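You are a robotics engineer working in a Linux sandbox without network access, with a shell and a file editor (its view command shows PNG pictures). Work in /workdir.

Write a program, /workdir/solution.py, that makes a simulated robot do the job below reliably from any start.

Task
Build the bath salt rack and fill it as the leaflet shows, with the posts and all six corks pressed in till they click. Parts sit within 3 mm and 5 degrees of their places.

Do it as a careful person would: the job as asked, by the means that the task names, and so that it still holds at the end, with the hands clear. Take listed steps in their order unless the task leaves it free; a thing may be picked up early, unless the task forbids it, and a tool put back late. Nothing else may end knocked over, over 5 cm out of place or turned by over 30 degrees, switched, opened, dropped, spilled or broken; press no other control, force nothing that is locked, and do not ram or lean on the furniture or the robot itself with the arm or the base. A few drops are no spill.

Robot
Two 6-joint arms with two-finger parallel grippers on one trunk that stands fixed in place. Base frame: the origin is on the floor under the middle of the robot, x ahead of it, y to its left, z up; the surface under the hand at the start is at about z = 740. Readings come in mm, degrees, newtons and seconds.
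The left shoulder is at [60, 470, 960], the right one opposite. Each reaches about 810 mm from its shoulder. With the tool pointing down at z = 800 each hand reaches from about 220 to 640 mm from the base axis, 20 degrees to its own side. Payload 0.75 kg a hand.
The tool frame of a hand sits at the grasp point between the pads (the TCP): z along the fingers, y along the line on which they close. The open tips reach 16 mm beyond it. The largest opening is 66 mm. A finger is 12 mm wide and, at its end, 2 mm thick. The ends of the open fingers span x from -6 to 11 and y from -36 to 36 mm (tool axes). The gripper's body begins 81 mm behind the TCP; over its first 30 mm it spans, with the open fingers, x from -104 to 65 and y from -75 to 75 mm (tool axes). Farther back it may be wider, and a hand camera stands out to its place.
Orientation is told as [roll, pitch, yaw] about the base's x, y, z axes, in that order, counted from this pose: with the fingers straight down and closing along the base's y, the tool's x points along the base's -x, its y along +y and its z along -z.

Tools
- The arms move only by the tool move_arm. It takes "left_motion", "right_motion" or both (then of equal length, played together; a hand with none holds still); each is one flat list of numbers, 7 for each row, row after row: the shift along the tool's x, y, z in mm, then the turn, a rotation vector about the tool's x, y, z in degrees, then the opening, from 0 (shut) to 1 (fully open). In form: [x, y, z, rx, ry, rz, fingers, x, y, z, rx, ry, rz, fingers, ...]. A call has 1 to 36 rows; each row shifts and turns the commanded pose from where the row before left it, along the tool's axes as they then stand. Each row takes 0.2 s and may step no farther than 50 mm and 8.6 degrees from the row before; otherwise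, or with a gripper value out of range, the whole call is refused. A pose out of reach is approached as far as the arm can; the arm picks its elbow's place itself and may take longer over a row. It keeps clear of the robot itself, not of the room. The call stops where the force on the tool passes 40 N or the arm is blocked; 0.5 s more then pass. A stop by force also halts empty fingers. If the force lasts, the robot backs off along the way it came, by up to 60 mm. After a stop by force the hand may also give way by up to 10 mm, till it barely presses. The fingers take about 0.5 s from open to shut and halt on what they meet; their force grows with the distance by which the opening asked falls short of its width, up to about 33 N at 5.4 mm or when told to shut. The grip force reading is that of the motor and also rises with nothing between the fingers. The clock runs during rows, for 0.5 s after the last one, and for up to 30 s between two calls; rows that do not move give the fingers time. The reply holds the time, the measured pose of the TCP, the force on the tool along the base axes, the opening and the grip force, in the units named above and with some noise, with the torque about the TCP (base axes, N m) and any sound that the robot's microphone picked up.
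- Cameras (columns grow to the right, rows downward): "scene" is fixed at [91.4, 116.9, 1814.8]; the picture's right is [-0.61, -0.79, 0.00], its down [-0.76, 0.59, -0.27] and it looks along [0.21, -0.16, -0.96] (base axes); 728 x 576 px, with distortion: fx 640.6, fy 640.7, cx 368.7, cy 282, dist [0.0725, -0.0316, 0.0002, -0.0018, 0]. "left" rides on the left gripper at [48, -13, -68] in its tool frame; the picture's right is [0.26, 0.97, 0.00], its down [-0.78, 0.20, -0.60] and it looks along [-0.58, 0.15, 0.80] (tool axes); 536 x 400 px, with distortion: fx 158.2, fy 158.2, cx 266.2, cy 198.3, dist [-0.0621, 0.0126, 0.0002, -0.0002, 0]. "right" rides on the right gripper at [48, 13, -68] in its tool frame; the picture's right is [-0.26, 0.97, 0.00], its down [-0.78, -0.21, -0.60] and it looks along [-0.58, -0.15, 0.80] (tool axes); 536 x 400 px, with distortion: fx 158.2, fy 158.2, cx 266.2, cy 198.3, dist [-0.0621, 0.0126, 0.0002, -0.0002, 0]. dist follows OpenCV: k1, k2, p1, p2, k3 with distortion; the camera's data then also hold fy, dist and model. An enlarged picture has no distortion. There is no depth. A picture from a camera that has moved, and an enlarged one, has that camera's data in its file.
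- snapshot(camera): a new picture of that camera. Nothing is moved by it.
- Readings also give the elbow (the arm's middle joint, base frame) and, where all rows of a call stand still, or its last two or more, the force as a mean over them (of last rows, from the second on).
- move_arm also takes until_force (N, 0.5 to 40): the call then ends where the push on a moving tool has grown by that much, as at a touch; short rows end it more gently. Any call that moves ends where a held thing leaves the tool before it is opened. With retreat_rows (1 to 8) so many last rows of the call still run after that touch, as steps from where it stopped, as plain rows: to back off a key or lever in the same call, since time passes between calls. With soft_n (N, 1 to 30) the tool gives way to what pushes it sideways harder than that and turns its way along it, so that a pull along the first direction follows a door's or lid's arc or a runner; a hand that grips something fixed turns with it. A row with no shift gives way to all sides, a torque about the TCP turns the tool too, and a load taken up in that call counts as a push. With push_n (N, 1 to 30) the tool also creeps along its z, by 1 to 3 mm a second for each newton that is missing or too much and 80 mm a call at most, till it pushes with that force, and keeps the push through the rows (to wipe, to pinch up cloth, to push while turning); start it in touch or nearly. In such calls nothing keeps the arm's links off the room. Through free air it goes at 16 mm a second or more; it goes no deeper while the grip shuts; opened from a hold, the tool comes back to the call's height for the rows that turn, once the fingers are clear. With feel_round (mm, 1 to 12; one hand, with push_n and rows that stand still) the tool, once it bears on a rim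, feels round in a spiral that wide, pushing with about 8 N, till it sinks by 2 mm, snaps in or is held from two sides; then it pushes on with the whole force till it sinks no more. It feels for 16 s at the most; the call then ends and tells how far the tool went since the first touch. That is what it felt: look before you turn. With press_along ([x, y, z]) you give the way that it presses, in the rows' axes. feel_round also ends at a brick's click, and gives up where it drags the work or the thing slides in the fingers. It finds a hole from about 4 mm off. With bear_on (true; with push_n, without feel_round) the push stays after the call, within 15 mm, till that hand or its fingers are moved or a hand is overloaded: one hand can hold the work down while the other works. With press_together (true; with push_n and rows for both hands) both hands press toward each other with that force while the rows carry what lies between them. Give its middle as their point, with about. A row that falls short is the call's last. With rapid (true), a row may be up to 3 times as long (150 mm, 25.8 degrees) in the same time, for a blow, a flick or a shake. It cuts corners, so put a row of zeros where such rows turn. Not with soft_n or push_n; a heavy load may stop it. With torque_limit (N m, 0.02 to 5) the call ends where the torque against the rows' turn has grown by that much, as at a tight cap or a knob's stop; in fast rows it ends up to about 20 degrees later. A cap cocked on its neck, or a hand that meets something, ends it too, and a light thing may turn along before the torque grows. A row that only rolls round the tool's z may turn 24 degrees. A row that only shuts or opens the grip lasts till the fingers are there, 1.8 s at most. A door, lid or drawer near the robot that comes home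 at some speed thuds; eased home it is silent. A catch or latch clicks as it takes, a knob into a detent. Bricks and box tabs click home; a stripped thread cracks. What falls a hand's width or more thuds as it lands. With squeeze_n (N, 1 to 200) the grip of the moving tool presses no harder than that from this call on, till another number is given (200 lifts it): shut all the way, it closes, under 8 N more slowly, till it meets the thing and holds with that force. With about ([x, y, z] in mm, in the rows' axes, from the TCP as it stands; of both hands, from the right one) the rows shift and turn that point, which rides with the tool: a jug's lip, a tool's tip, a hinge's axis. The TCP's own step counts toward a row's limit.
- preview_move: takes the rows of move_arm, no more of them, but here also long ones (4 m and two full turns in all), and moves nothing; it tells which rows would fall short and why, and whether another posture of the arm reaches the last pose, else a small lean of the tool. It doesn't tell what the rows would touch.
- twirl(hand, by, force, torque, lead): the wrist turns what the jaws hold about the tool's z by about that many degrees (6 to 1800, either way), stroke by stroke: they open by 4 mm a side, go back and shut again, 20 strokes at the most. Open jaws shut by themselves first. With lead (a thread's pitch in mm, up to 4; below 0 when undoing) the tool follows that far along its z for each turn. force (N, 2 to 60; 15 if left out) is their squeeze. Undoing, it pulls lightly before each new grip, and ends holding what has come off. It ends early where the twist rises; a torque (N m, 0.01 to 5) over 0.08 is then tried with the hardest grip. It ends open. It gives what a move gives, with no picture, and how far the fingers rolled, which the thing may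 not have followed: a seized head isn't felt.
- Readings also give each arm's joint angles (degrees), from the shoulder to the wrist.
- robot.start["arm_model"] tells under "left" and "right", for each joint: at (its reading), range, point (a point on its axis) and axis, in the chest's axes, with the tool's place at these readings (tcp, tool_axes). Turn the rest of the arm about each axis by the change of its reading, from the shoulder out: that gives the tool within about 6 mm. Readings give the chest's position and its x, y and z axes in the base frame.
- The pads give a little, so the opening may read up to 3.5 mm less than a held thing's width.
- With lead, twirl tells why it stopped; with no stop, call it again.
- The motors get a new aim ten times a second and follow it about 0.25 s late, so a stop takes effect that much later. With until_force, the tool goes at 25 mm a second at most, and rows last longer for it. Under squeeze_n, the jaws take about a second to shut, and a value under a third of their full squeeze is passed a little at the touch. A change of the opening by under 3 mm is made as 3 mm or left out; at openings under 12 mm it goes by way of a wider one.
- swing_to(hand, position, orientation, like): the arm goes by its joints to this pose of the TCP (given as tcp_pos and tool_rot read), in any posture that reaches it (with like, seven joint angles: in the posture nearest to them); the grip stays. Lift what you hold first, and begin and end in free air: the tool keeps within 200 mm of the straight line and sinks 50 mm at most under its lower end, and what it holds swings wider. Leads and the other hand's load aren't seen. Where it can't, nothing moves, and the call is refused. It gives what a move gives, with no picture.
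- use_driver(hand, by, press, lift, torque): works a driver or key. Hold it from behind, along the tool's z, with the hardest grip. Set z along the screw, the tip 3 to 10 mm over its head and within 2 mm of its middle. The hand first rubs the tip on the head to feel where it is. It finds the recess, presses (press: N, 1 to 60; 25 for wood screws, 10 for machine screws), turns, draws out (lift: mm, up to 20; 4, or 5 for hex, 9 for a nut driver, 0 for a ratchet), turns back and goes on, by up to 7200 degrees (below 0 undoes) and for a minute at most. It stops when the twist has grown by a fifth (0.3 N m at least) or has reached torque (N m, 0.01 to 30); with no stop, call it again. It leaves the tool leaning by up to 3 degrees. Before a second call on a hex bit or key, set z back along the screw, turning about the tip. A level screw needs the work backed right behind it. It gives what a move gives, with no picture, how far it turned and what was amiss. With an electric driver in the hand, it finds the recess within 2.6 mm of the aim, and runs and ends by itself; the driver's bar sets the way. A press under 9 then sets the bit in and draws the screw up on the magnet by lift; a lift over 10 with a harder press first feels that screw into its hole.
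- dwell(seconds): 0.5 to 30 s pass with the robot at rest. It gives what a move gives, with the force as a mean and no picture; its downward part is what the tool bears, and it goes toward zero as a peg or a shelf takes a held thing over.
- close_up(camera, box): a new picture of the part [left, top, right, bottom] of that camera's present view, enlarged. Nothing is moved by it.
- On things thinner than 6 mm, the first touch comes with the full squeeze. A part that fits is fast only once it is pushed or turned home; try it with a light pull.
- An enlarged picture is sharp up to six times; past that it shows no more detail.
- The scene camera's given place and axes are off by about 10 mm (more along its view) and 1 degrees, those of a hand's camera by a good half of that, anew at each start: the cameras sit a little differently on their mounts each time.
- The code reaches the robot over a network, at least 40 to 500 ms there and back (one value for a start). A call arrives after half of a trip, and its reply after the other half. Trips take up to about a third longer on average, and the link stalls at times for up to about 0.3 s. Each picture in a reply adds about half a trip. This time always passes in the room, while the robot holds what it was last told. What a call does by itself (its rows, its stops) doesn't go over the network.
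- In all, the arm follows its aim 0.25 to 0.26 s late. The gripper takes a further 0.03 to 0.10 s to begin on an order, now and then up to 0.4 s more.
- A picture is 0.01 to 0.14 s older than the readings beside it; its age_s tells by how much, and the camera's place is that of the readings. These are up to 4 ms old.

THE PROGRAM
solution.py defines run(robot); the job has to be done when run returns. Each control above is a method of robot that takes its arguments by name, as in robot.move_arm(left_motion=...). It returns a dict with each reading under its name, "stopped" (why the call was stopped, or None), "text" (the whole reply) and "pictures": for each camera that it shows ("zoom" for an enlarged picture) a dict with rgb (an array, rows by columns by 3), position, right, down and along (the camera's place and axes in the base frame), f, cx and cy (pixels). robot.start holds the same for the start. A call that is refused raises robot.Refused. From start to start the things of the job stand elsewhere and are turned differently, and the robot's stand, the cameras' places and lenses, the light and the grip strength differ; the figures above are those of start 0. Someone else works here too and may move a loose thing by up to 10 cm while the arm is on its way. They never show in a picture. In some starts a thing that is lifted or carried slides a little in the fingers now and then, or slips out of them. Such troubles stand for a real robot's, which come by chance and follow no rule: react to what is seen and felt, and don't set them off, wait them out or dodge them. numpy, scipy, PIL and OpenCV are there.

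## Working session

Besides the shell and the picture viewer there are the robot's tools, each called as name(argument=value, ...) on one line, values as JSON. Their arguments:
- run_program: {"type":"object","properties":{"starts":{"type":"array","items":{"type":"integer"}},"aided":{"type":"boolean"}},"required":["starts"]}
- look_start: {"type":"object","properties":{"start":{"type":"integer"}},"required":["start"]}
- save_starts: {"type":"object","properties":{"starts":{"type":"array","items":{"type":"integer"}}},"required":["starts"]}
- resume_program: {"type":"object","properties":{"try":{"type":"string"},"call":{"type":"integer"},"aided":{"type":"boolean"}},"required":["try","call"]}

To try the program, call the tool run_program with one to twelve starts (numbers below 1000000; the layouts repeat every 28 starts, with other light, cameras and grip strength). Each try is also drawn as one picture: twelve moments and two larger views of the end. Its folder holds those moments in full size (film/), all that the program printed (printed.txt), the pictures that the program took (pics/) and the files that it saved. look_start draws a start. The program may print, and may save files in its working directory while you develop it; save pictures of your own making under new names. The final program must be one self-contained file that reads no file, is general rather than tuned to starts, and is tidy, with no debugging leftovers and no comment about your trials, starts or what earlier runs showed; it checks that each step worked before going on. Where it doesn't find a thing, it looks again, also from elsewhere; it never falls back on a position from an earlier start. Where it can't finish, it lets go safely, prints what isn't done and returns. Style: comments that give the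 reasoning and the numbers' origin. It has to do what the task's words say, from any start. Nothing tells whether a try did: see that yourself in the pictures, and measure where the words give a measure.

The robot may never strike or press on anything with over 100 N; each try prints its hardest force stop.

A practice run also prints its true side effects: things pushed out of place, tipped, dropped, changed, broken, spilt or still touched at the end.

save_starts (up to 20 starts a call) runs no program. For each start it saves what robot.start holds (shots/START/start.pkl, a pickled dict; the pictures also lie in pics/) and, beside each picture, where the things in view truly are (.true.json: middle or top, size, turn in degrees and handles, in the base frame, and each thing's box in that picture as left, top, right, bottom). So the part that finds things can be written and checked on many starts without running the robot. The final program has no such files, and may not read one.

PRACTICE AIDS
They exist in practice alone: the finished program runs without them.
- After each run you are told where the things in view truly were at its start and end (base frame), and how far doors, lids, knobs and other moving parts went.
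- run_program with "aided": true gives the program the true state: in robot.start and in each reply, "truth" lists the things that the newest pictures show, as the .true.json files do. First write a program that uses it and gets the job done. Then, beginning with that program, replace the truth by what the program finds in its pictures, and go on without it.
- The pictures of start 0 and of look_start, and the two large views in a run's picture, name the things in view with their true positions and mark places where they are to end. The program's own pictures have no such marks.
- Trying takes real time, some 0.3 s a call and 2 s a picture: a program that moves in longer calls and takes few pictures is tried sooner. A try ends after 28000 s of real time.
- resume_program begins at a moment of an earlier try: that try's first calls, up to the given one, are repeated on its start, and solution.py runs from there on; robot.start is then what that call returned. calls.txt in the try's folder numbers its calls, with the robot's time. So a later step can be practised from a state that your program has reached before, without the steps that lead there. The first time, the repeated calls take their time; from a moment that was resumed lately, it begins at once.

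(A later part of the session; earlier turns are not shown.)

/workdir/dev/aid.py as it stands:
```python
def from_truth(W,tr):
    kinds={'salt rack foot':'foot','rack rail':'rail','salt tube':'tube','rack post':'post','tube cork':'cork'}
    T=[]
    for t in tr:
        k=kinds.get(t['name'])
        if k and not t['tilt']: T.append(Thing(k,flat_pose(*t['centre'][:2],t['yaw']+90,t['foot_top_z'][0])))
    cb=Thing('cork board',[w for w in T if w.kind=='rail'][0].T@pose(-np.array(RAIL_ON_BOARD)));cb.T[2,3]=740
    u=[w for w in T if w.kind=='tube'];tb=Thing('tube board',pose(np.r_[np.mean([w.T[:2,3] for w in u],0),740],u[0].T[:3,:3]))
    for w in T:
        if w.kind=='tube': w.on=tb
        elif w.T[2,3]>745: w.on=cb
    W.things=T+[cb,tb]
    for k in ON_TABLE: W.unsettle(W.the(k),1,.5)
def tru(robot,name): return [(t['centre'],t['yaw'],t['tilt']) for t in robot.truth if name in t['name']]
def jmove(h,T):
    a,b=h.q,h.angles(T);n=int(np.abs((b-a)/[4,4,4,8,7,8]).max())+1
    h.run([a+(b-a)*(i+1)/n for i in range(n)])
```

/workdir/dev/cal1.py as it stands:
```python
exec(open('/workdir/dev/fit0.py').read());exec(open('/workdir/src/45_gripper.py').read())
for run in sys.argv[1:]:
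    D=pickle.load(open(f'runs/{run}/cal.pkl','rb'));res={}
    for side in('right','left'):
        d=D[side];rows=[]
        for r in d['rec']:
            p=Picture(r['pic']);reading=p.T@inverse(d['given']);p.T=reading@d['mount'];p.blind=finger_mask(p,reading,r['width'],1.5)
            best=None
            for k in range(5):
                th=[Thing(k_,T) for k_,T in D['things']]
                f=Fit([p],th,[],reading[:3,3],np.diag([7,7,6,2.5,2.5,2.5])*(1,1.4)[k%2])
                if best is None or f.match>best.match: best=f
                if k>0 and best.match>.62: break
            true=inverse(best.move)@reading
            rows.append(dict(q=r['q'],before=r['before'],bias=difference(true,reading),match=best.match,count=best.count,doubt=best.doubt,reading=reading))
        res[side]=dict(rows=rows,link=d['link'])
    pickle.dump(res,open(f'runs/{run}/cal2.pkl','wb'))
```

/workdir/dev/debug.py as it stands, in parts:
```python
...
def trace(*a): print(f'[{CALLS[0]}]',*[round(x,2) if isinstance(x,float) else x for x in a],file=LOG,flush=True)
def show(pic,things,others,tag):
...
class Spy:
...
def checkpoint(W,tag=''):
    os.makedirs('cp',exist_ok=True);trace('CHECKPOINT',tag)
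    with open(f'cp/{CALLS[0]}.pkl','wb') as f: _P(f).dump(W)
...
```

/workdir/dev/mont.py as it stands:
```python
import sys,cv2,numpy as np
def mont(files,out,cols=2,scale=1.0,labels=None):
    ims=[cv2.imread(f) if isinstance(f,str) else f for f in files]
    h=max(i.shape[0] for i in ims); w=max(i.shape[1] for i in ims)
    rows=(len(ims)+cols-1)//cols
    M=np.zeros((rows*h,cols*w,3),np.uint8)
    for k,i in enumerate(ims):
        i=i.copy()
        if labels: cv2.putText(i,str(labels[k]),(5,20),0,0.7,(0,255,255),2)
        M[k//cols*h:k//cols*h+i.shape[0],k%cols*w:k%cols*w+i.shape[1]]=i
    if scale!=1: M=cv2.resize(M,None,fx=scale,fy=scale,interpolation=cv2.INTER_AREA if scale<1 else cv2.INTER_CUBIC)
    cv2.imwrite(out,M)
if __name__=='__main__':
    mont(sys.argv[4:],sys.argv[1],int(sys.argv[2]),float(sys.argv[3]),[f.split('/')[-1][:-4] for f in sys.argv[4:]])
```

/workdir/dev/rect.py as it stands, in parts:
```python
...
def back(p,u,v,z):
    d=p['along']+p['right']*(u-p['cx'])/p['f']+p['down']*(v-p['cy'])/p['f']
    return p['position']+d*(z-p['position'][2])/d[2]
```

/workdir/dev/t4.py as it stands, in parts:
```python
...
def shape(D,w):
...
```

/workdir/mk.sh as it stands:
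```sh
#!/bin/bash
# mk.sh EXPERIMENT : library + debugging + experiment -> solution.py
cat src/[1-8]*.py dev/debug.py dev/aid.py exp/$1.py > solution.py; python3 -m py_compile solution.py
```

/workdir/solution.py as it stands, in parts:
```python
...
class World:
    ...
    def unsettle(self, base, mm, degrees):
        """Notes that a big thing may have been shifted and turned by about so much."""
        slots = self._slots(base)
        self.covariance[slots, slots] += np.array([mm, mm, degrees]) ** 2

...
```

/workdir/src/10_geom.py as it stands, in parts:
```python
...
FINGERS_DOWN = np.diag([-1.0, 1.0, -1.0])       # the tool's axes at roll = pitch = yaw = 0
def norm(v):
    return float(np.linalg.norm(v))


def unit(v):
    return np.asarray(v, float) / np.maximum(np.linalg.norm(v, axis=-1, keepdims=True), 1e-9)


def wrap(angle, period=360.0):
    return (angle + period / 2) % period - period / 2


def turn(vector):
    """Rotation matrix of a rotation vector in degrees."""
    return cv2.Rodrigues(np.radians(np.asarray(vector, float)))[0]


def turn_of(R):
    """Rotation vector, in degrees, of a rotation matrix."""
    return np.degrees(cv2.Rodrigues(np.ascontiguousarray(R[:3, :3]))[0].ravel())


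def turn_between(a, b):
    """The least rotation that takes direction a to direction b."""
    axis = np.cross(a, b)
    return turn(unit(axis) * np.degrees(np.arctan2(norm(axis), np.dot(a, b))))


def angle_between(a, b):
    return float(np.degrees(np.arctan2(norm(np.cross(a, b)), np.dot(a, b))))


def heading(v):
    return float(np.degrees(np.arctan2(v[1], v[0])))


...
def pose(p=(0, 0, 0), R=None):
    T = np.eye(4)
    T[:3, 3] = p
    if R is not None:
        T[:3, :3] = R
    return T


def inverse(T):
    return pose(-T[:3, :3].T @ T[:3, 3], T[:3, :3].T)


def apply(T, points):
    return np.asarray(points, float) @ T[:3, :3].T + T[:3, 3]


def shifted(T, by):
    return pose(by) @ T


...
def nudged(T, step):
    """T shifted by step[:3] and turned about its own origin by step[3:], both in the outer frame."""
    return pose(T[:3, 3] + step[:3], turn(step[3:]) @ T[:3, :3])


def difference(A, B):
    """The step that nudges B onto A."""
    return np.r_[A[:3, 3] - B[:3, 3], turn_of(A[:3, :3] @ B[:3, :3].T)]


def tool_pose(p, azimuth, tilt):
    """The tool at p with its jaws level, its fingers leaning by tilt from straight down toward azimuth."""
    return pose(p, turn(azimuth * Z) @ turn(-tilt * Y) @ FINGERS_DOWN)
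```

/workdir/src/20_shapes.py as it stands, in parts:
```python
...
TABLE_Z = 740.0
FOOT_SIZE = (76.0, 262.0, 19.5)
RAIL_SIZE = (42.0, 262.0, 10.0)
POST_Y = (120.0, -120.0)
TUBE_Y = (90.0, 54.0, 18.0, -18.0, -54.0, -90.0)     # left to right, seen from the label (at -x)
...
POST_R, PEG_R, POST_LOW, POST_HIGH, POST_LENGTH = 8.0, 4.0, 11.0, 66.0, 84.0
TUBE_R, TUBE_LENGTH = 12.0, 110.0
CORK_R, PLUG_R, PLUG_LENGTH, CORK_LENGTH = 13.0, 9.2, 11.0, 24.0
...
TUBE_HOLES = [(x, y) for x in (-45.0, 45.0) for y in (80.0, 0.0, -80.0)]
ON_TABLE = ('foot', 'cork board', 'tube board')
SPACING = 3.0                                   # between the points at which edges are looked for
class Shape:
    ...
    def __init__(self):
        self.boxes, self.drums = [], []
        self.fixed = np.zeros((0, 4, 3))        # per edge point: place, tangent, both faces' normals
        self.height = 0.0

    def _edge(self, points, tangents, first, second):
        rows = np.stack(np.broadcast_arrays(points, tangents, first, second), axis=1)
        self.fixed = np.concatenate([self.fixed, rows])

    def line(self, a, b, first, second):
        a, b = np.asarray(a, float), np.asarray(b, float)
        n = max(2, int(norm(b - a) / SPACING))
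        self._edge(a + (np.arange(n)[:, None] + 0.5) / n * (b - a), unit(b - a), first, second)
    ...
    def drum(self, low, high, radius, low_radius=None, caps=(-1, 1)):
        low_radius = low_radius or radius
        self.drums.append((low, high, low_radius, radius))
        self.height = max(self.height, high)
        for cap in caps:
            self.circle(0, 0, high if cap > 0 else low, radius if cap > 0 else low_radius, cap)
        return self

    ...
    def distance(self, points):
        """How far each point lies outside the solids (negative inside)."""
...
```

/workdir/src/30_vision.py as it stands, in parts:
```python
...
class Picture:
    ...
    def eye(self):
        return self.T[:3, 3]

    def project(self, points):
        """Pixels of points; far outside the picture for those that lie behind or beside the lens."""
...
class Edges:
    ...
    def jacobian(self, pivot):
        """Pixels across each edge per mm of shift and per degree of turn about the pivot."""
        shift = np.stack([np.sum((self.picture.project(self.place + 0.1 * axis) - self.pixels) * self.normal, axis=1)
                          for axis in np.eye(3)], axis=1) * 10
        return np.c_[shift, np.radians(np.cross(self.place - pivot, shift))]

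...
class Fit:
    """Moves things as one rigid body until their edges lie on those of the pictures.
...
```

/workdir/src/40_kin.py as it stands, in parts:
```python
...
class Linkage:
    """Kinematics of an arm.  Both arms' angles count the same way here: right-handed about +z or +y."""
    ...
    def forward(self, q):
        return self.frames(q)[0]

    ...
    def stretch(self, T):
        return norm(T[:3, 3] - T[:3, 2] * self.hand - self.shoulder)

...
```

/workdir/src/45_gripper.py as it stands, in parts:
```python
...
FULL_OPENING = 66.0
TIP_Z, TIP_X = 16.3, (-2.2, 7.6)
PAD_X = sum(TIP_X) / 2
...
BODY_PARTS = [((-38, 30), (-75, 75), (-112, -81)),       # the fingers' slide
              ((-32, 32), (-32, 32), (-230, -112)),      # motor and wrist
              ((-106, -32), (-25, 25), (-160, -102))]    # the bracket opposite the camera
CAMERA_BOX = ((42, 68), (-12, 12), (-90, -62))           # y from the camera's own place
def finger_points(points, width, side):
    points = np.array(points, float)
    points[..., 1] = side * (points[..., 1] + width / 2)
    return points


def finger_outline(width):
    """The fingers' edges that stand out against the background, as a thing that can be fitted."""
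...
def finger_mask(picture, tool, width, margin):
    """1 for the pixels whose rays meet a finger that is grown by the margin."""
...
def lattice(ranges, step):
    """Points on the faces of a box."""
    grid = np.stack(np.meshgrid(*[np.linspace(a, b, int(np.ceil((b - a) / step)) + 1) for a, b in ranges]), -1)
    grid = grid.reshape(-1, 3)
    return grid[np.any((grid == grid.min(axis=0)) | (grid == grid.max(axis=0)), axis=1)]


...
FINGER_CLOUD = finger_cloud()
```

```bash
cd /workdir
cat > src/50_hand.py <<'E'
class Trouble(Exception):
    """A step did not work out; whoever catches this looks again and tries anew."""


class Hand:
    """One arm with its gripper and camera.  Poses are true ones: the readings, put right by the errors."""
    STIFFNESS = np.radians([43, 265, 227, 10.4, 37, 10.4]) * 1000   # N mm a degree: this arm type's servo gains
    FRICTION = np.array([0.25, 0.7, 0.4, 0.45, 0.3, 0.4])           # degrees by which a joint trails its aim
    PACE = np.array([6, 6, 7, 14, 10, 14])                          # most degrees a row, in free air
    MOST_STRETCH = 597.0                                            # shoulder to wrist; straight at 606

    def __init__(self, robot, side):
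        self.robot, self.side = robot, side
        self.sign = 1 if side == 'left' else -1
        self.link = Linkage(robot.start['arm_model'][side], np.array(robot.start['chest position']))
        self.errors = np.zeros(18)              # of the joints' zeros, of the shoulder's pose, and what is left
        self.sag = np.zeros(6)                  # how far each joint must be aimed off to bear its weight
        self.held, self.grip = None, None       # a thing, and its pose in the tool frame
        self.heard = ''
        self._read(robot.start)
        self.command, self.opening = self.reading.copy(), self.width
        self.lens = Picture(robot.start['pictures'][side])
        self.mount = self.given_mount = inverse(self.reading) @ self.lens.T
        self.body = np.concatenate([lattice(part, 16) for part in BODY_PARTS]
                                   + [lattice(CAMERA_BOX, 13) + self.mount[1, 3] * Y])

    # ---- where the hand is

    def _read(self, reply):
        roll, pitch, yaw = reply[self.side + '_tool_rot']
        self.width = reply[self.side + '_gripper_width']
        self.force = np.array(reply[self.side + '_ft_force'])
        self.update(pose(reply[self.side + '_tcp_pos'], turn(yaw * Z) @ turn(pitch * Y) @ turn(roll * X) @ FINGERS_DOWN))

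    def update(self, reading=None):
        self.reading = self.reading if reading is None else reading
        self.base = nudged(pose(self.link.shoulder), self.errors[6:12]) @ pose(-self.link.shoulder)
        self.q = self.link.angles(self.reading)
        self.T = self.pose_at(self.q)
        if self.held:
            self.held.T = self.T @ self.grip

    def pose_at(self, q):
        return nudged(self.base @ self.link.forward(q + self.errors[:6]), self.errors[12:])

    def _as_built(self, T):
        return inverse(self.base) @ nudged(T, -self.errors[12:])

    def angles(self, T):
        return self.link.angles(self._as_built(T)) - self.errors[:6]

    def sensitivity(self):
        """How the tool shifts and turns with each of the errors."""
        J, base = self.link.jacobian(self.q), np.eye(6)
        base[:3, 3:] = np.radians(np.cross(np.eye(3), self.T[:3, 3] - self.link.shoulder)).T
        return np.c_[np.r_[np.radians(J[:3]), J[3:]], base, np.eye(6)]

    def spare_reach(self, T):
        return self.MOST_STRETCH - self.link.stretch(self._as_built(T))

    def drawn_in(self, T):
        """T, moved toward the shoulder if it is out of reach."""
        wrist = apply(T, -self.link.hand * Z)
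        return shifted(T, unit(wrist - self.link.shoulder) * min(0, self.spare_reach(T) - 4))

    def awkwardness(self, T):
        """0 for an easy posture; infinite out of reach, near a joint's end, or with the wrist straight."""
        spare = self.spare_reach(T)
        if not 0 < spare < 370:
            return np.inf
        q = self.angles(T)
        if np.any(q < self.link.limits[:, 0] + 10) or np.any(q > self.link.limits[:, 1] - 10) or q[4] < 16:
            return np.inf
        return (max(0, 12 - spare) / 8 + max(0, 35 - q[4]) / 10 + max(0, abs(q[3]) - 45) / 60
                + max(0, abs(q[5]) - 100) / 100)

    # ---- moving

    def _play(self, commands):
        """Sends commanded poses, one a row, and raises Trouble if the arm stops early."""
        rows, last = [], self.command
        for T in commands:
            step = inverse(last) @ T
            shift, spin = step[:3, 3], turn_of(step)
            n = int(max(norm(shift) / 48, norm(spin) / 8.3)) + 1
            rows += [[*(turn(-spin * i / n) @ shift / n), *(spin / n), self.opening / FULL_OPENING] for i in range(n)]
            last = T
        self.command = last
        for first in range(0, len(rows), 36):
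            flat = [float(v) for row in rows[first:first + 36] for v in row]
            reply = self.robot.move_arm(**{self.side + '_motion': flat})
            self._read(reply)
            self.heard += ' '.join(line for line in reply['text'].splitlines() if line.startswith('heard'))
            if reply['stopped'] or 'commanded pose is now' in reply['text']:
                self.command = self.reading.copy()
                raise Trouble(f"the {self.side} arm stopped: {reply['stopped'] or 'a row fell short'}")

    def aim(self, aims):
        """Plays joint aims, one set a row, with the sag on top."""
        self._play([self.link.forward(q + self.sag) for q in aims])

    def run(self, path, free=True):
        """Follows joint angles, one set a row.  Each aim leads its joint by what friction takes away."""
        last, way, aims = self.q, np.zeros(6), []
        for q in path:
            moves = np.abs(q - last) > 0.1
            way, last = np.where(moves, np.sign(q - last), way), np.where(moves, q, last)
            aims.append(q + way * self.FRICTION)
        # At the end the lead is taken back, so that nothing creeps while a picture is taken.
        self.aim(aims + [aims[-1]] * 2 + [path[-1]])
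        if free:
            self.sag += 0.6 * np.clip(path[-1] - self.q, -1.5, 1.5)

    def line(self, start, end, speed):
        """The joint angles of a straight way, at that many mm a second."""
        step = difference(end, start)
        n = int(max(norm(step[:3]), 3 * norm(step[3:])) / (0.2 * speed)) + 1
        return [self.angles(nudged(start, step * (i + 1) / n)) for i in range(n)]

    def swing(self, start, end):
        """The joint angles of a way that is straight for the joints, and eased at both ends."""
        a, b = self.angles(start), self.angles(end)
        n = int(np.max(np.abs(b - a) / self.PACE) * np.pi / 2) + 2
        return [a + (b - a) * (1 - np.cos(np.pi * (i + 1) / n)) / 2 for i in range(n)]

    def glide(self, T, speed=50.0, free=True):
        self.run(self.line(self.T, T, speed), free)

    def tremble(self, path, first=1.7, last=0.7):
        """Follows the path with a tremor that just breaks the joints' friction, so none sticks short."""
        sizes = np.linspace(first, last, len(path)) * (-1) ** np.arange(len(path))
        self.aim([q + size * self.FRICTION for q, size in zip(path, sizes)] + [path[-1]])

    def settle(self, T, point, within=0.8):
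        """Goes to T and corrects until the point (tool frame) is that near its aim; in height, twice as far."""
        if norm(difference(T, self.T)[:3]) > 4:
            self.glide(T)
        q = self.angles(T)
        for gain in (0.8, 0.5, 0.4, 0.4):
            miss = apply(T, point) - apply(self.T, point)
            trace('    settle', miss, difference(T, self.T)[3:], self.sag)
            if norm(miss * (1, 1, 0.5)) < within:
                return
            self.tremble([q] * 8)
            self.sag += gain * np.clip(q - self.q, -1.5, 1.5)
        trace('    settle', apply(T, point) - apply(self.T, point), 'gave up')

    def bear(self, T, point, force):
        """Stays at T and bears with a force (N) at a point of the tool: each joint is aimed off by its share.

        Aiming the tool straight on instead would push sideways too, since the arm is softer some ways.
        """
        q = self.angles(T)
        give = self.link.jacobian(q, apply(self.link.forward(q), point))[:3].T @ force / self.STIFFNESS
        now = self.link.angles(self.command) - self.sag
        goal = q + give + np.clip(give / self.FRICTION, -1, 1) * self.FRICTION
        self.aim([now + (goal - now) * share for share in (0.35, 0.7, 1, 1)])

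    def relax(self):
        """Takes the load off the joints where they stand."""
        self.aim([self.q] * 2)

    def open_to(self, opening):
        self.opening = float(np.clip(opening, 0, FULL_OPENING))
        self._play([self.command] * 3)

    # ---- looking

    def picture(self, around=None):
        """A new picture; enlarged, if points are given, so that it just holds them."""
        if around is None:
            data = self.robot.snapshot(camera=self.side)['pictures'][self.side]
        else:
            self.lens.T, size = self.T @ self.mount, self.lens.size
            pixels = np.clip(self.lens.project(around), 0, size)
            low, high = pixels.min(axis=0), pixels.max(axis=0)
            half = size / 2 * np.clip(np.max((high - low + 12) / size), 1 / 5, 0.6)
            middle = np.clip((low + high) / 2, half, size - half)
            box = [int(v) for v in np.r_[middle - half, middle + half]]
            data = self.robot.close_up(camera=self.side, box=box)['pictures']['zoom']
        picture = Picture(data)
        self.update(picture.T @ inverse(self.given_mount))
        picture.T = self.T @ self.mount
        picture.blind = finger_mask(picture, self.T, self.width, 1.5)
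        return picture

    def calibrate_camera(self):
        """The camera sits up to 12 mm off its given place.  Its view of the open fingers tells where."""
        tips = np.concatenate([finger_points([(0, 0, 24), (16, 14, -20), (-18, 0, -25)], self.width, s) for s in (1, -1)])
        pictures = [self.picture(), self.picture(apply(self.T, tips))]
        for picture in pictures:
            picture.T, picture.blind = self.given_mount, 0 * picture.blind
        spread = np.diag([4.5, 4.5, 4.5, 0.35, 0.35, 0.35])
        fit = max((Fit(pictures, [finger_outline(self.width)], [], self.given_mount[:3, 3], spread) for _ in range(5)),
                  key=lambda fit: fit.match)
        trace('mount', self.side, fit.match, fit.spread @ fit.state)
        if fit.match > 0.65:
            self.mount = inverse(fit.move) @ self.given_mount
        return fit.match > 0.65


E
cat > src/60_world.py <<'E'
# ----------------------------------------------------------------------------------------------
# What is known of the table.
# ----------------------------------------------------------------------------------------------
def flat_pose(x, y, yaw, z=TABLE_Z):
    return pose((x, y, z), turn(yaw * Z))


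class World:
    """The things, and one Kalman filter for the arms' errors and the places of the three big things.

    The big things lie flat on the table, so every sight of one also tells the camera's tilt and height.
    """
    # The task gives a hand's error as some millimetres and 2 to 6 degrees.  Fits from many postures put
    # the degrees in the wrist's zeros and the millimetres in the shoulder's place, and leave about 1 mm.
    ARM_DOUBT = np.array([0.5, 0.4, 0.4, 2.2, 2.2, 2.2] + [5, 5, 3, 0.2, 0.2, 0] + [1.0, 1.0, 1.0, 0.25, 0.25, 0.2])

    def __init__(self, robot):
        self.hands = [Hand(robot, 'left'), Hand(robot, 'right')]
        self.left, self.right = self.hands
        self.things = []
        self.covariance = np.diag(np.r_[self.ARM_DOUBT, self.ARM_DOUBT, np.zeros(9)] ** 2)
        self.last_look = {hand: hand.reading for hand in self.hands}

    def all(self, kind):
        return [thing for thing in self.things if thing.kind == kind]

    def the(self, kind):
        return next(iter(self.all(kind)), None)

    def family(self, base):
        return [thing for thing in self.things if thing is base or thing.on is base]

    def besides(self, things):
        return [thing for thing in self.things if thing not in things]

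    def _slots(self, owner):
        if owner in self.hands:
            return 18 * self.hands.index(owner) + np.arange(18)
        return 36 + 3 * ON_TABLE.index(owner.kind) + np.arange(3)

    def put(self, base, T):
        move = T @ inverse(base.T)
        for thing in self.family(base):
            thing.T = move @ thing.T

    def unsettle(self, base, mm, degrees):
        """Notes that a big thing may have been shifted and turned by about so much."""
        slots = self._slots(base)
        self.covariance[slots, slots] += np.array([mm, mm, degrees]) ** 2

    def _forget_posture(self, hand):
        """The last six errors hold only near the posture in which they were seen."""
        travel = difference(hand.reading, self.last_look[hand])
        self.last_look[hand] = hand.reading
        keep, slots = np.exp(-0.02 - norm(travel[:3]) / 300 - norm(travel[3:]) / 60), self._slots(hand)[12:]
        self.covariance[slots] *= keep
        self.covariance[:, slots] *= keep
        self.covariance[slots, slots] += (1 - keep ** 2) * self.ARM_DOUBT[12:] ** 2
        return (keep - 1) * hand.errors[12:]

    def locate(self, hand, pictures, base, least=0.5):
        """Fits a big thing, with all that sits on it, and shares the surprise between it and the arm."""
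        self._correct(hand, pictures, np.r_[np.zeros(12), self._forget_posture(hand)])
        pivot = hand.T[:3, 3]
        A = np.zeros((6, len(self.covariance)))
        A[:, self._slots(hand)] = -hand.sensitivity()
        A[:, self._slots(base)] = np.c_[np.eye(6)[:, :2], np.r_[np.radians(np.cross(Z, pivot - base.T[:3, 3])), Z]]
        S = A @ self.covariance @ A.T
        family, before, best = self.family(base), base.T, None
        for widen in (1, 1.5, 2.5):
            fit = Fit(pictures, family, self.besides(family), pivot, widen * np.linalg.cholesky(S))
            self.put(base, before)
            if fit.count > 30 and (best is None or fit.match > best.match + 0.04):
                best = fit
            if best and best.match > 0.7:
                break
        trace('  locate', hand.side, base.name, best and (round(best.match, 2), int(best.count), best.spread @ best.state), np.sqrt(np.diag(S)))
        if best is None or best.match < least:
            show(pictures[-1], family, self.besides(family), 'lost')
            return False
        gain = self.covariance @ A.T @ np.linalg.inv(S)
        change = gain @ best.spread @ best.state
        self.covariance += gain @ (np.linalg.inv(np.linalg.inv(best.doubt) + np.linalg.inv(S)
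                                                 - np.linalg.inv(best.spread @ best.spread.T)) - S) @ gain.T
        for big in self.things:
            if big.kind in ON_TABLE:
                dx, dy, dyaw = change[self._slots(big)]
                self.put(big, flat_pose(big.T[0, 3] + dx, big.T[1, 3] + dy, heading(big.T[:, 0]) + dyaw))
        for each in self.hands:
            self._correct(each, pictures if each is hand else [], change[self._slots(each)])
        # The filter is linear; what it leaves over is taken up here, so that the camera sees the thing as fitted.
        exact = base.T @ inverse(best.move @ before) @ pose(pivot, best.pictures_turn) if False else None
        show(pictures[-1], family, self.besides(family), base.kind)
        return True

    @staticmethod
    def _correct(hand, pictures, change):
        before = hand.T
        hand.errors += change
        hand.update()
        for picture in pictures:
            picture.T = hand.T @ inverse(before) @ picture.T

    def refine(self, pictures, thing, spread, pivot=None, axes=None, tries=3):
        """Fits one small thing; spread is along the axes, by default its own.  A poor fit leaves it where it was."""
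        before, best = thing.T, None
        spread = np.kron(np.eye(2), thing.T[:3, :3] if axes is None else axes) @ np.diag(spread)
        pivot = thing.middle if pivot is None else pivot
        for _ in range(tries):
            fit = Fit(pictures, [thing], self.besides([thing]), pivot, spread)
            thing.T = before
            if best is None or fit.match > best.match:
                best = fit
            if best.match > 0.75:
                break
        thing.T = best.move @ before
        trace('  refine', thing.name, round(best.match, 2), int(best.count), best.spread @ best.state, np.sqrt(np.diag(best.doubt)))
        show(pictures[-1], [thing], self.besides([thing]), thing.kind)
        found = best.match > 0.45 and best.count > 12
        thing.T = thing.T if found else before
        return found

    # ---- room to move

    def room_behind(self, points):
        """How far points are from the strangers behind the boards, which are kept clear of as a whole.

        The leaflet starts 2 cm behind the boards and leans back by 30 degrees; beside it, past the
        cork board, stand things up to 16 cm high, a hand's width back.
        """
        board = self.the('cork board')
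        x = points[:, 0] - board.T[0, 3] - 100
        y, z = points[:, 1] - board.T[1, 3], points[:, 2] - TABLE_Z
        return np.minimum(np.maximum(0.87 * (15 - x) + 0.5 * z, 75 - y), np.maximum(60 - x, z - 165))

    def clearance(self, hand, T, width, skip=(), load=False):
        """The least gap between the gripper at T (with its load, if asked) and anything else, up to 40 mm."""
        parts = [finger_points(FINGER_CLOUD, width, side) for side in (1, -1)]
        if load and hand.held:
            parts.append(apply(hand.grip, hand.held.shape.fixed[::4, 0]))
        points = apply(T, np.concatenate(parts + [hand.body]))
        gaps = np.minimum(points[:, 2] - TABLE_Z, self.room_behind(points))
        for thing in self.things:
            if thing is not hand.held and thing not in skip:
                near = np.sum((points - thing.middle) ** 2, axis=1) < (thing.shape.radius + 45) ** 2
                if near.any():
                    gaps[near] = np.minimum(gaps[near], thing.shape.distance(apply(inverse(thing.T), points[near])))
        gaps[-len(hand.body):] -= 4                 # the body is known less well than the fingers
        return min(40.0, float(gaps.min()))

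    def travel(self, hand, T):
        """Goes to T by the lowest way that keeps 25 mm clear, or as clear as its ends are."""
        start, width = hand.T, max(hand.width, hand.opening)
        ends = [self.clearance(hand, end, width, load=True) for end in (start, T)]
        best = None
        for up, down in sorted(((a, b) for a in (0, 40, 80, 130, 190) for b in (0, 40, 80, 130, 190)), key=sum):
            high = [hand.drawn_in(shifted(end, rise * Z)) if rise else end for end, rise in ((start, up), (T, down))]
            legs = [hand.line(start, high[0], 120) if up else [], hand.swing(*high),
                    hand.line(high[1], T, 120) if down else []]
            path, short = sum(legs, []), 0.0
            if min(q[4] for q in path) < min(10, hand.q[4] - 2) or np.abs(np.diff([hand.q] + path, axis=0)).max() > 30:
                continue
            for q in path:
                at = hand.pose_at(q)
                # The faster the arm, the more it cuts corners; near the ends it is slow.
                need = min([25.0] + [gap - 1 + 0.25 * norm(at[:2, 3] - end[:2, 3]) for gap, end in zip(ends, (start, T))])
                short = max(short, need - self.clearance(hand, at, width, load=True))
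                if best and short >= best[0]:
                    break
            if best is None or short < best[0]:
                best = short, path, up, down
            if short <= 0:
                break
        if best is None or best[0] > 12:
            raise Trouble(f'the {hand.side} arm has no free way')
        trace(' travel', hand.side, T[:3, 3], best[0], best[2:], len(best[1]), hand.angles(T),
              hand.held and max(angle_between((hand.pose_at(q) @ hand.grip)[:3, 2], Z) for q in best[1]))
        hand.run(best[1])


E
python3 - <<'E'
s=open('/workdir/src/60_world.py').read()
s=s.replace("""        pivot = hand.T[:3, 3]
        A =""","""        seen_from, pivot = hand.T, hand.T[:3, 3]
        A =""")
s=s.replace("""        exact = base.T @ inverse(best.move @ before) @ pose(pivot, best.pictures_turn) if False else None
""","""        exact = base.T @ inverse(best.move @ before) @ seen_from
        self._correct(hand, pictures, np.r_[np.zeros(12), difference(exact, hand.T)])
""")
open('/workdir/src/60_world.py','w').write(s)
s=open('/workdir/src/20_shapes.py').read()
s=s.replace("""        self.height = 0.0

""","""        self.height = 0.0

    @property
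    def radius(self):
        \"\"\"Of a ball round the middle that holds it.\"\"\"
        flat = max([norm(np.abs(m[:2]) + h[:2]) for m, h in self.boxes] + [drum[3] for drum in self.drums])
        return np.hypot(flat, self.height / 2)

""")
open('/workdir/src/20_shapes.py','w').write(s)
s=open('/workdir/src/45_gripper.py').read()
s=s.replace("(-160, -102))]","(-160, -96))] ")
open('/workdir/src/45_gripper.py','w').write(s)
E
```

```text
(no output)
```

```bash
cd /workdir && python3 - <<'E'
s=open('/workdir/src/60_world.py').read()
a=s.index("        S = A @ self.covariance @ A.T");b=s.index("        for big in self.things:")
s=s[:a]+'''        family, before, best, covariance = self.family(base), base.T, None, self.covariance
        # If it isn't where it was left, it was pushed: the arm's errors don't jump.
        for mm, degrees in ((0, 0), (2.5, 1), (7, 3)):
            wider = covariance.copy()
            wider[self._slots(base), self._slots(base)] += np.array([mm, mm, degrees]) ** 2
            fit = Fit(pictures, family, self.besides(family), pivot, np.linalg.cholesky(A @ wider @ A.T))
            self.put(base, before)
            if fit.count > 30 and fit.match > (best.match + 0.04 if best else least):
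                best, self.covariance = fit, wider
            if best and best.match > 0.72:
                break
        trace('  locate', hand.side, base.name, round((best or fit).match, 2), int(fit.count), best and best.spread @ best.state, best and np.linalg.norm(best.spread, axis=1))
        if best is None:
            show(pictures[-1], family, self.besides(family), 'lost')
            return False
        S = A @ self.covariance @ A.T
        gain = self.covariance @ A.T @ np.linalg.inv(S)
        change = gain @ best.spread @ best.state
        self.covariance += gain @ (best.doubt - S) @ gain.T
'''+s[b:]
s=s.replace("gaps[-len(hand.body):] -= 4 ","gaps[-len(hand.body):] -= 6 ")
open('/workdir/src/60_world.py','w').write(s)
s=open('/workdir/src/50_hand.py').read()
s=s.replace("""    def settle(self, T, point, within=0.8):
        \"\"\"Goes to T and corrects until the point (tool frame) is that near its aim; in height, twice as far.\"\"\"""","""    def settle(self, T, points, within=0.8):
        \"\"\"Goes to T and corrects until the points (tool frame) are that near their aims; in height, twice as far.\"\"\"""")
s=s.replace("""            miss = apply(T, point) - apply(self.T, point)
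            trace('    settle', miss, difference(T, self.T)[3:], self.sag)
            if norm(miss * (1, 1, 0.5)) < within:""","""            miss = apply(T, points) - apply(self.T, points)
            trace('    settle', miss.ravel(), difference(T, self.T)[3:], self.sag)
            if np.linalg.norm(miss * (1, 1, 0.5), axis=-1).max() < within:""")
s=s.replace("apply(T, point) - apply(self.T, point), 'gave up'","(apply(T, points) - apply(self.T, points)).ravel(), 'gave up'")
open('/workdir/src/50_hand.py','w').write(s)
E
cat > src/70_handling.py <<'E'
# ----------------------------------------------------------------------------------------------
# Taking things and putting them in.
# ----------------------------------------------------------------------------------------------
PAD = np.array([PAD_X, 0, 8.0])                 # the point between the pads that a thing's axis goes through
ALL_ROUND = tuple(range(0, 360, 15))
# For each kind: the width gripped, the height of the grip on it, the ways round, and how far it is lifted out.
GRIPS = {'post': (2 * POST_R, 46.0, ALL_ROUND, 35), 'tube': (2 * TUBE_R, 101.0, ALL_ROUND, 50),
         'cork': (2 * CORK_R, 22.0, ALL_ROUND, 35), 'rail': (RAIL_SIZE[0], 9.0, (90, 270), 35)}
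ROOM = 6.0                                      # between each open finger and the thing


def grasp_pose(thing_pose, point, spin, lean):
    """The tool with its pads round a point of a thing, leaning from the thing's axis toward spin."""
    return thing_pose @ tool_pose(point, spin, lean) @ pose(-PAD)


def around(thing, margin):
    """The corners of a box round a thing, for framing it."""
    points = apply(thing.T, thing.shape.fixed[:, 0])
    return lattice(np.c_[points.min(axis=0) - margin, points.max(axis=0) + margin], 1e3)


class Worker:
    def __init__(self, world):
        self.world = world

    # ---- choosing a grip

    def easiest(self, hand, poses, width, rise, skip):
        """Of some tool poses, the one that is easiest to come straight down to, and its cost."""
        costs = [max(hand.awkwardness(T), hand.awkwardness(shifted(T, rise * Z))) for T in poses]
        best = np.inf, None
        for i in np.argsort(costs):
            if costs[i] >= best[0]:
                break
            # Brushing what lies right under the tips does no harm, so the lowest test is 3 mm up.
            gap = 40.0
            for up in np.r_[3, 10, np.arange(20, rise + 1, 15)]:
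                gap = min(gap, self.world.clearance(hand, shifted(poses[i], up * Z), width, skip) - 0.1 * min(up - 3, 40))
                if gap < 1.5:
                    break
            cost = costs[i] + max(0, 8 - gap) ** 2 / 10
            if gap >= 1.5 and cost < best[0]:
                best = cost, poses[i]
        return best

    def plan(self, hand, thing, goals, rise, point=None):
        """The cost of moving a thing to one of the goal poses, the tool's pose at both ends, and the goal.

        The hand leans the same way to the thing at both ends.  A lean of 20 degrees shows the thing best;
        more is needed to reach far, and a negative one has the camera on top.
        """
        width, height, spins, lift = GRIPS[thing.kind]
        point, best = height * Z if point is None else point, (np.inf, None, None, None)
        leans = {lean: abs(lean - 20) / 20 if lean >= 0 else 1.5 - lean / 25 for lean in range(-75, 80, 5)}
        for lean in sorted(leans, key=leans.get):
            if leans[lean] >= best[0]:
                break
            ends = [(self.easiest(hand, [grasp_pose(goal, point, spin, lean) for spin in spins], width + 8, rise,
                                  [thing]), goal) for goal in goals]
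            (cost, end), goal = min(ends, key=lambda e: e[0][0])
            if cost + leans[lean] < best[0]:
                more, start = self.easiest(hand, [grasp_pose(thing.T, point, spin, lean) for spin in spins],
                                           width + 2 * ROOM, lift + 15, [thing])
                if cost + more + leans[lean] < best[0]:
                    best = cost + more + leans[lean], start, end, goal
        trace('plan', thing.name, hand.side, best[0], *([angle_between(-best[1][:3, 2], thing.axis), heading(best[1][:3, 2]), heading(best[2][:3, 2]), hand.angles(best[1]), hand.angles(best[2])] if best[1] is not None else []))
        return best

    # ---- taking

    def check_place(self, hand, thing):
        """Looks whether a thing is where it is thought to be, and measures it there."""
        world = self.world
        pictures = [hand.picture(around(thing, 40))]
        if thing.on and not world.locate(hand, pictures, thing.on):
            pictures.insert(0, hand.picture())
            if not world.locate(hand, pictures, thing.on):
                raise Trouble(f'the {thing.on.name} is not where it was')
        if not world.refine(pictures, thing, [1.5, 1.5, 0.3, 0.5, 0.5, 1.0], axes=np.eye(3)):
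            raise Trouble(f'the {thing.name} is not where it was')

    def take(self, hand, thing, T):
        width, _, _, lift = GRIPS[thing.kind]
        grip = inverse(T) @ thing.T
        hand.opening = width + 2 * ROOM
        self.world.travel(hand, shifted(T, (lift + 10) * Z))
        self.check_place(hand, thing)
        hand.settle(shifted(thing.T @ inverse(grip), 18 * Z), PAD, 2.0)
        hand.settle(thing.T @ inverse(grip), PAD, 1.2)
        self.check_place(hand, thing)
        trace('  off by', apply(inverse(hand.T) @ thing.T @ inverse(grip), PAD) - PAD)
        hand.open_to(0)
        trace('  width', hand.width)
        if not width - 4 < hand.width < width + 1.5:
            hand.open_to(width + 2 * ROOM)
            hand.glide(shifted(hand.T, lift * Z))
            raise Trouble(f'the fingers missed the {thing.name}')
        hand.held, hand.grip, base, thing.on = thing, inverse(hand.T) @ thing.T, thing.on, None
        # The pads draw the thing's axis into their middle plane.
        hand.grip[1, 3] -= apply(hand.grip, apply(inverse(grip), PAD))[1]
        hand.update()
        hand.glide(shifted(hand.T, lift * Z), 30, free=False)
        if base:
            self.world.unsettle(base, 0.5, 0.2)

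    # ---- putting in

    def watch(self, hand, seat, wide=False):
        """Measures the foot, and the load in the fingers, which may have slid or swung there."""
        world, thing, foot = self.world, hand.held, self.world.the('foot')
        pictures = [hand.picture()] if wide else []
        pictures.append(hand.picture(np.r_[around(thing, 12), apply(foot.T @ seat, lattice([(-20, 20)] * 3, 40))]))
        if not world.locate(hand, pictures, foot):
            raise Trouble('the foot is not where it was')
        # Gravity pulls it along its axis, and it can swing about the line between the pads.
        axes = np.c_[np.cross(hand.T[:3, 1], thing.axis), hand.T[:3, 1], thing.axis]
        if not world.refine(pictures, thing, [1.0, 0.4, 2.5, 1.0, 2.5, 0.5], apply(hand.T, PAD), axes):
            raise Trouble(f'the {thing.name} is not seen in the fingers')
        hand.grip = inverse(hand.T) @ thing.T
        trace('  at', self.offset(hand, seat), thing.axis * 57.3, 'grip', apply(inverse(hand.grip), PAD))

    def offset(self, hand, seat):
        return hand.held.T[:3, 3] - (self.world.the('foot').T @ seat)[:3, 3]

    def over(self, hand, seat, like, up, aside=(0, 0, 0)):
        """The tool pose nearest to like that holds the load square, that far above its seat."""
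        home = self.world.the('foot').T @ seat
        R = turn_between(like[:3, :3] @ hand.grip[:3, 2], Z) @ like[:3, :3]
        if hand.held.kind == 'rail':
            R = turn(wrap(heading(home[:, 0]) - heading(R @ hand.grip[:3, 0]), 180) * Z) @ R
        return pose(home[:3, 3] + up * Z + aside - R @ hand.grip[:3, 3], R)

    def enter(self, hand, seat, like, mouth, look=True):
        """Lowers the load till its end is in the hole whose mouth is that far above the seat."""
        ends = apply(hand.grip, [(0, y, 0) for y in POST_Y] if hand.held.kind == 'rail' else [(0, 0, 0)])
        side = unit(like[:3, 1] * (1, 1, 0))
        ahead = np.cross(side, Z)
        # The picture tells depth less well than side, so the search goes first along the line of sight.
        for i, (a, b) in enumerate(((0, 0), (0, 0), (1, 0), (-1, 0), (0, 1), (0, -1), (2, 0), (-2, 0))):
            aside = 1.1 * (a * ahead + b * side)
            if look or i:
                self.watch(hand, seat)
            hand.settle(self.over(hand, seat, like, mouth + 4, aside), ends, 0.7)
            hand.tremble(hand.line(*[self.over(hand, seat, like, mouth + up, aside) for up in (4, -7)], 5), 1.3, 1.1)
            trace('  enter', i, self.offset(hand, seat) - mouth * Z, hand.force)
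            self.world.unsettle(self.world.the('foot'), 0.5, 0.2)
            if self.offset(hand, seat)[2] < mouth - 3:
                return
            hand.glide(self.over(hand, seat, like, mouth + 7), free=False)
        raise Trouble(f'the {hand.held.name} does not find its hole')

    def press_home(self, hand, seat, like):
        """Presses the load straight down, harder and harder, till it clicks."""
        hand.heard, tip, lean = '', hand.grip[:3, 3], np.zeros(3)
        aside = self.offset(hand, seat) * (1, 1, 0)
        for force in range(4, 34, 3):
            hand.bear(self.over(hand, seat, like, self.offset(hand, seat)[2], aside + lean), tip, -force * Z)
            trace('  press', force, self.offset(hand, seat), hand.held.axis * 57.3, hand.force, hand.width)
            if 'snap' in hand.heard or self.offset(hand, seat)[2] < -5:
                break
            lean += 0.7 * (aside - self.offset(hand, seat)) * (1, 1, 0)
        hand.relax()
        return 'snap' in hand.heard

    def let_go(self, hand, rise=45):
        width = GRIPS[hand.held.kind][0]
        hand.held = None
        hand.open_to(width + 8)
        hand.glide(hand.drawn_in(shifted(hand.T, rise * Z)), free=False)

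    def fit_in(self, hand, thing, seat, mouths):
        """Takes a thing and puts it in its seat on the foot.  Returns whether it clicked."""
        world, foot = self.world, self.world.the('foot')
        cost, start, like, _ = self.plan(hand, thing, [foot.T @ seat], mouths[0] + 20)
        if start is None:
            raise Trouble(f'no way to grip the {thing.name}')
        self.take(hand, thing, start)
        world.travel(hand, self.over(hand, seat, like, mouths[0] + 20))
        self.watch(hand, seat, wide=True)
        hand.settle(self.over(hand, seat, like, mouths[0] + 9), hand.grip[:3, 3], 2.0)
        checkpoint(self, 'over ' + thing.name)
        for mouth in mouths:
            self.enter(hand, seat, like, mouth)
        if thing.kind in ('post', 'cork'):
            clicked = self.press_home(hand, seat, like)
        else:
            clicked = False
            hand.tremble(hand.line(hand.T, self.over(hand, seat, like, 0), 8), 1.2, 0.8)
        self.let_go(hand)
        thing.T, thing.on = foot.T @ seat, foot
        world.unsettle(foot, 1.0, 0.4)
        return clicked

    # ---- sliding the foot

    def slide(self, goal):
        """Pinches the wall between two recesses of the foot and draws it over the table to the goal."""
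        world, foot, options = self.world, self.world.the('foot'), []
        for hand in world.hands:
            for y in np.convolve(TUBE_Y, (0.5, 0.5), 'valid'):
                for spin in (0, 180):
                    for lean in range(0, 45, 5):
                        # The tips' lower corners go 5.5 mm down into the recesses, which are 8 deep.
                        tips = (0, y, FOOT_SIZE[2] - 5.5 + 4.9 * np.sin(np.radians(lean)))
                        grip = tool_pose(tips, spin, lean) @ pose((-PAD_X, 0, -TIP_Z))
                        cost = max(hand.awkwardness(shifted(T @ grip, up * Z)) for T in (foot.T, goal) for up in (0, 40))
                        options.append((cost + abs(y) / 72 + abs(lean - 10) / 15, hand, grip))
        for cost, hand, grip in sorted(options, key=lambda option: option[0]):
            if cost == np.inf:
                raise Trouble('the foot is out of reach')
            if min(world.clearance(hand, T @ grip, 28, [foot]) for T in (foot.T, goal)) > 5:
                break
        hand.opening, tips = 27, (PAD_X, 0, TIP_Z)
        world.travel(hand, shifted(foot.T @ grip, 45 * Z))
        if not world.locate(hand, [hand.picture()], foot):
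            raise Trouble('the foot is not where it was')
        hand.settle(shifted(foot.T @ grip, 12 * Z), tips, 1.5)
        hand.settle(foot.T @ grip, tips, 1.5)
        hand.open_to(0)
        trace('slide', hand.side, cost, hand.width)
        if 7 < hand.width < 14:
            grip, aim = inverse(foot.T) @ hand.T, goal
            hand.glide(aim @ grip, free=False)
            # The soft arm lags behind its aim by the foot's drag, so the aim is moved on by what is missing.
            for _ in range(4):
                miss = difference(goal, hand.T @ inverse(grip)) * (1, 1, 0, 0, 0, 1)
                trace('  miss', miss)
                if norm(miss[:2]) < 3 and abs(miss[5]) < 1.5:
                    break
                aim = nudged(aim, miss)
                hand.tremble([hand.angles(aim @ grip)] * 6, 1.2, 0.8)
            now = hand.T @ inverse(grip)
            world.put(foot, flat_pose(now[0, 3], now[1, 3], heading(now[:, 0])))
            hand.relax()
        hand.open_to(24)
        hand.glide(hand.drawn_in(shifted(hand.T, 60 * Z)), free=False)
        world.unsettle(foot, 3, 2)
        if not world.locate(hand, [hand.picture()], foot):
            raise Trouble('the foot is not where it was left')


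E
cat > exp/e10.py <<'E'
def run(robot):
    robot=Spy(robot);W=World(robot);from_truth(W,robot.truth);R,L=W.right,W.left;K=Worker(W)
    foot,cb,tb=W.the('foot'),W.the('cork board'),W.the('tube board')
    for h,b in ((L,tb),(R,cb)):
        W.travel(h,tool_pose([b.T[0,3]-90,b.T[1,3]-h.sign*90,1030],-h.sign*15,0));h.calibrate_camera()
        p=h.picture();W.locate(h,[p],b);W.locate(h,[p],foot);trace(h.errors)
        W.travel(h,tool_pose([260,h.sign*500,1040],0,0))
    K.slide(flat_pose(cb.T[0,3]-88,foot.T[1,3]+(18 if abs(cb.T[1,3]+355)<3 else 0),0));trace(foot.T[:3,3],tru(robot,'foot'))
    W.travel(L,tool_pose([260,500,1040],0,0))
    for post,y in zip(sorted(W.all('post'),key=lambda p:p.T[0,3]),POST_Y):
        trace('POST',K.fit_in(R,post,pose((0,y,8.5)),[11]),tru(robot,'post'),tru(robot,'foot'),R.errors)
    checkpoint(K,'posts')
    K.fit_in(R,W.the('rail'),pose((0,0,74.5)),[18]);trace('RAIL',tru(robot,'rail'),tru(robot,'foot'))
    W.travel(R,tool_pose([260,-500,1040],0,0))
    checkpoint(K,'rail')
    for t,y in zip(W.all('tube')[:2],(-18,-54)):
        K.fit_in(L,t,pose((0,y,11.5)),[73,8]);trace('TUBE',tru(robot,'salt tube'),tru(robot,'foot'),L.errors)
    W.travel(L,tool_pose([260,500,1040],0,0))
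    checkpoint(K,'tubes')
    for t,y in zip([c for c in W.all('cork') if c.on][:2],(-18,-54)):
        trace('CORK',K.fit_in(R,t,pose((0,y,110.5)),[11]),tru(robot,'cork'),tru(robot,'foot'))
E
./mk.sh e10
```

```text
(no output)
```

run_program(starts=[24], aided=true)

```text
start 24: the program crashed; ended at 29 s after 18 calls; force stops 0; side effects: none; picture: runs/014_start24/film.png
truly, at the start (base frame, mm): salt rack foot middle [540.0, -60.0, 750.0], turned -90.0 degrees; rack rail middle [587.0, -355.0, 764.0], turned -90.0 degrees; salt tube middle [565.0, 218.0, 802.0], turned -90.0 degrees; salt tube middle [475.0, 138.0, 802.0], turned -90.0 degrees; salt tube middle [475.0, 298.0, 802.0], turned -90.0 degrees; salt tube middle [565.0, 138.0, 802.0], turned -90.0 degrees; salt tube middle [475.0, 218.0, 802.0], turned -90.0 degrees; salt tube middle [565.0, 298.0, 802.0], turned -90.0 degrees; rack post middle [450.0, -445.0, 792.0], turned -90.0 degrees; rack post middle [510.0, -445.0, 792.0], turned -90.0 degrees; tube cork middle [480.0, -253.0, 762.0], turned -120.0 degrees; tube cork middle [406.0, -315.0, 752.0], turned 88.0 degrees; tube cork middle [450.0, -375.0, 762.0], turned -90.0 degrees; tube cork middle [409.0, -197.0, 752.0], turned 146.0 degrees; tube cork middle [510.0, -315.0, 762.0], turned -90.0 degrees; tube cork middle [510.0, -375.0, 762.0], turned -90.0 degrees
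truly, at the end (base frame, mm): salt rack foot middle [475.0, -70.0, 750.0], turned -96.0 degrees; rack rail middle [587.0, -355.0, 764.0], turned -90.0 degrees; salt tube middle [565.0, 218.0, 802.0], turned -90.0 degrees; salt tube middle [475.0, 138.0, 802.0], turned -90.0 degrees; salt tube middle [475.0, 298.0, 802.0], turned -90.0 degrees; salt tube middle [565.0, 138.0, 802.0], turned -90.0 degrees; salt tube middle [475.0, 218.0, 802.0], turned -90.0 degrees; salt tube middle [565.0, 298.0, 802.0], turned -90.0 degrees; rack post middle [450.0, -445.0, 792.0], turned -90.0 degrees; rack post middle [510.0, -445.0, 792.0], turned -90.0 degrees; tube cork middle [480.0, -253.0, 762.0], turned -120.0 degrees; tube cork middle [406.0, -315.0, 752.0], turned 88.0 degrees; tube cork middle [450.0, -375.0, 762.0], turned -90.0 degrees; tube cork middle [409.0, -197.0, 752.0], turned 146.0 degrees; tube cork middle [510.0, -315.0, 762.0], turned -90.0 degrees; tube cork middle [510.0, -375.0, 762.0], turned -90.0 degrees
Traceback (most recent call last):
  File "solution.py", line 1279, in run
    K.slide(flat_pose(cb.T[0,3]-88,foot.T[1,3]+(18 if abs(cb.T[1,3]+355)<3 else 0),0));trace(foot.T[:3,3],tru(robot,'foot'))
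    ~~~~~~~^^^^^^^^^^^^^^^^^^^^^^^^^^^^^^^^^^^^^^^^^^^^^^^^^^^^^^^^^^^^^^^^^^^^^^^^^^^
  File "solution.py", line 1212, in slide
    raise Trouble('the foot is not where it was left')
<run_path>.Trouble: the foot is not where it was left
```

```bash
cd /workdir; grep -v settle runs/014*/log.txt | cut -c1-170 | head -120
```

```text
[0]  travel left [ 430.  128. 1030.] 0.0 (0, 0) 5 [-42.8  31.3  50.1   0.   98.6 -27.8] None
[3] mount left 0.93 [-3.3 -0.7  9.5 -0.1  0.1  0.3]
[4]   locate left tube board 0.72 502 [ 2.6  1.2  3.3 -0.4  0.8 -1. ] [9.8 9.8 5.4 2.2 2.3 2.3]
[4]   locate left foot 0.74 92 [ 0.1  1.1 -0.1  0.  -0.  -0.3] [2.5 2.1 0.8 0.2 0.2 0.7]
[4] [-0.2  0.1  0.1  0.7 -0.6 -1.2 -3.9 -0.7 -1.3  0.   0.   0.  -0.1 -0.1 -0.2  0.  -0.   0. ]
[4]  travel left [ 260.  500. 1040.] 0.0 (0, 0) 17 [  8.8 -29.2 120.9  -0.8  88.8   9.9] None
[5]  travel right [ 430. -265. 1030.] 0.0 (0, 0) 4 [29.  12.4 79.6  0.  88.  14. ] None
[8] mount right 0.92 [ 8.6 -2.2  0.   0.4  0.4 -0.9]
[9]   locate right cork board 0.77 711 [ 0.9  4.6  2.8  2.1 -1.5  0.5] [9.6 9.9 5.  2.2 2.3 2.3]
[9]   locate right foot 0.91 40 [-0.4 -0.6 -0.1 -0.  -0.  -0. ] [2.5 2.2 1.1 0.3 0.3 0.6]
[9] [-0.   0.2  0.1 -1.   1.9  0.4  3.1  1.9 -0.3 -0.   0.   0.   0.  -0.  -0.  -0.   0.   0. ]
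[9]  travel right [ 260. -500. 1040.] 0.0 (0, 0) 13 [ -9.3 -30.8 122.1   1.1  86.4  -9.7] None
[10]  travel right [538.1 -96.  816.7] 0.0 (0, 0) 23 [ 41.3  52.6  53.3 -10.1  61.   45.3] None
[12]   locate right foot 1.0 413 [-2.2  1.  -1.6  0.1 -0.3  0.6] [2.8 2.9 1.9 0.4 0.4 0.6]
[15] slide right 0.83 0.0
[18]   locate right foot 0.27 424 None None
```

```bash
cd /workdir && grep settle runs/014*/log.txt | cut -c1-150; cat runs/014*/calls.txt | tail -9; ls runs/014*/film; python3 dev/mont.py /tmp/m.png 2 0.8 runs/014*/v/0012* runs/014*/v/0018*
```

```text
[13]     settle [-0.4  1.2  1.3] [ 0.2 -0.4  0.1] [ 0.  -0.7  0.8  0.  -0.5 -0.1]
[14]     settle [1.2 0.3 1. ] [ 0.3 -0.1 -0.2] [-0.  -0.7  0.7  0.1 -0.5 -0.1]
10 13.9 s move_arm
11 19.8 s move_arm
12 19.8 s snapshot
13 21.9 s move_arm
14 23.5 s move_arm
15 25.0 s move_arm
16 26.4 s move_arm
17 29.1 s move_arm
18 29.1 s snapshot
00_0s.png
01_0s.png
02_7s.png
03_7s.png
04_14s.png
05_14s.png
06_20s.png
07_20s.png
08_25s.png
09_25s.png
10_29s.png
11_29s.png
```

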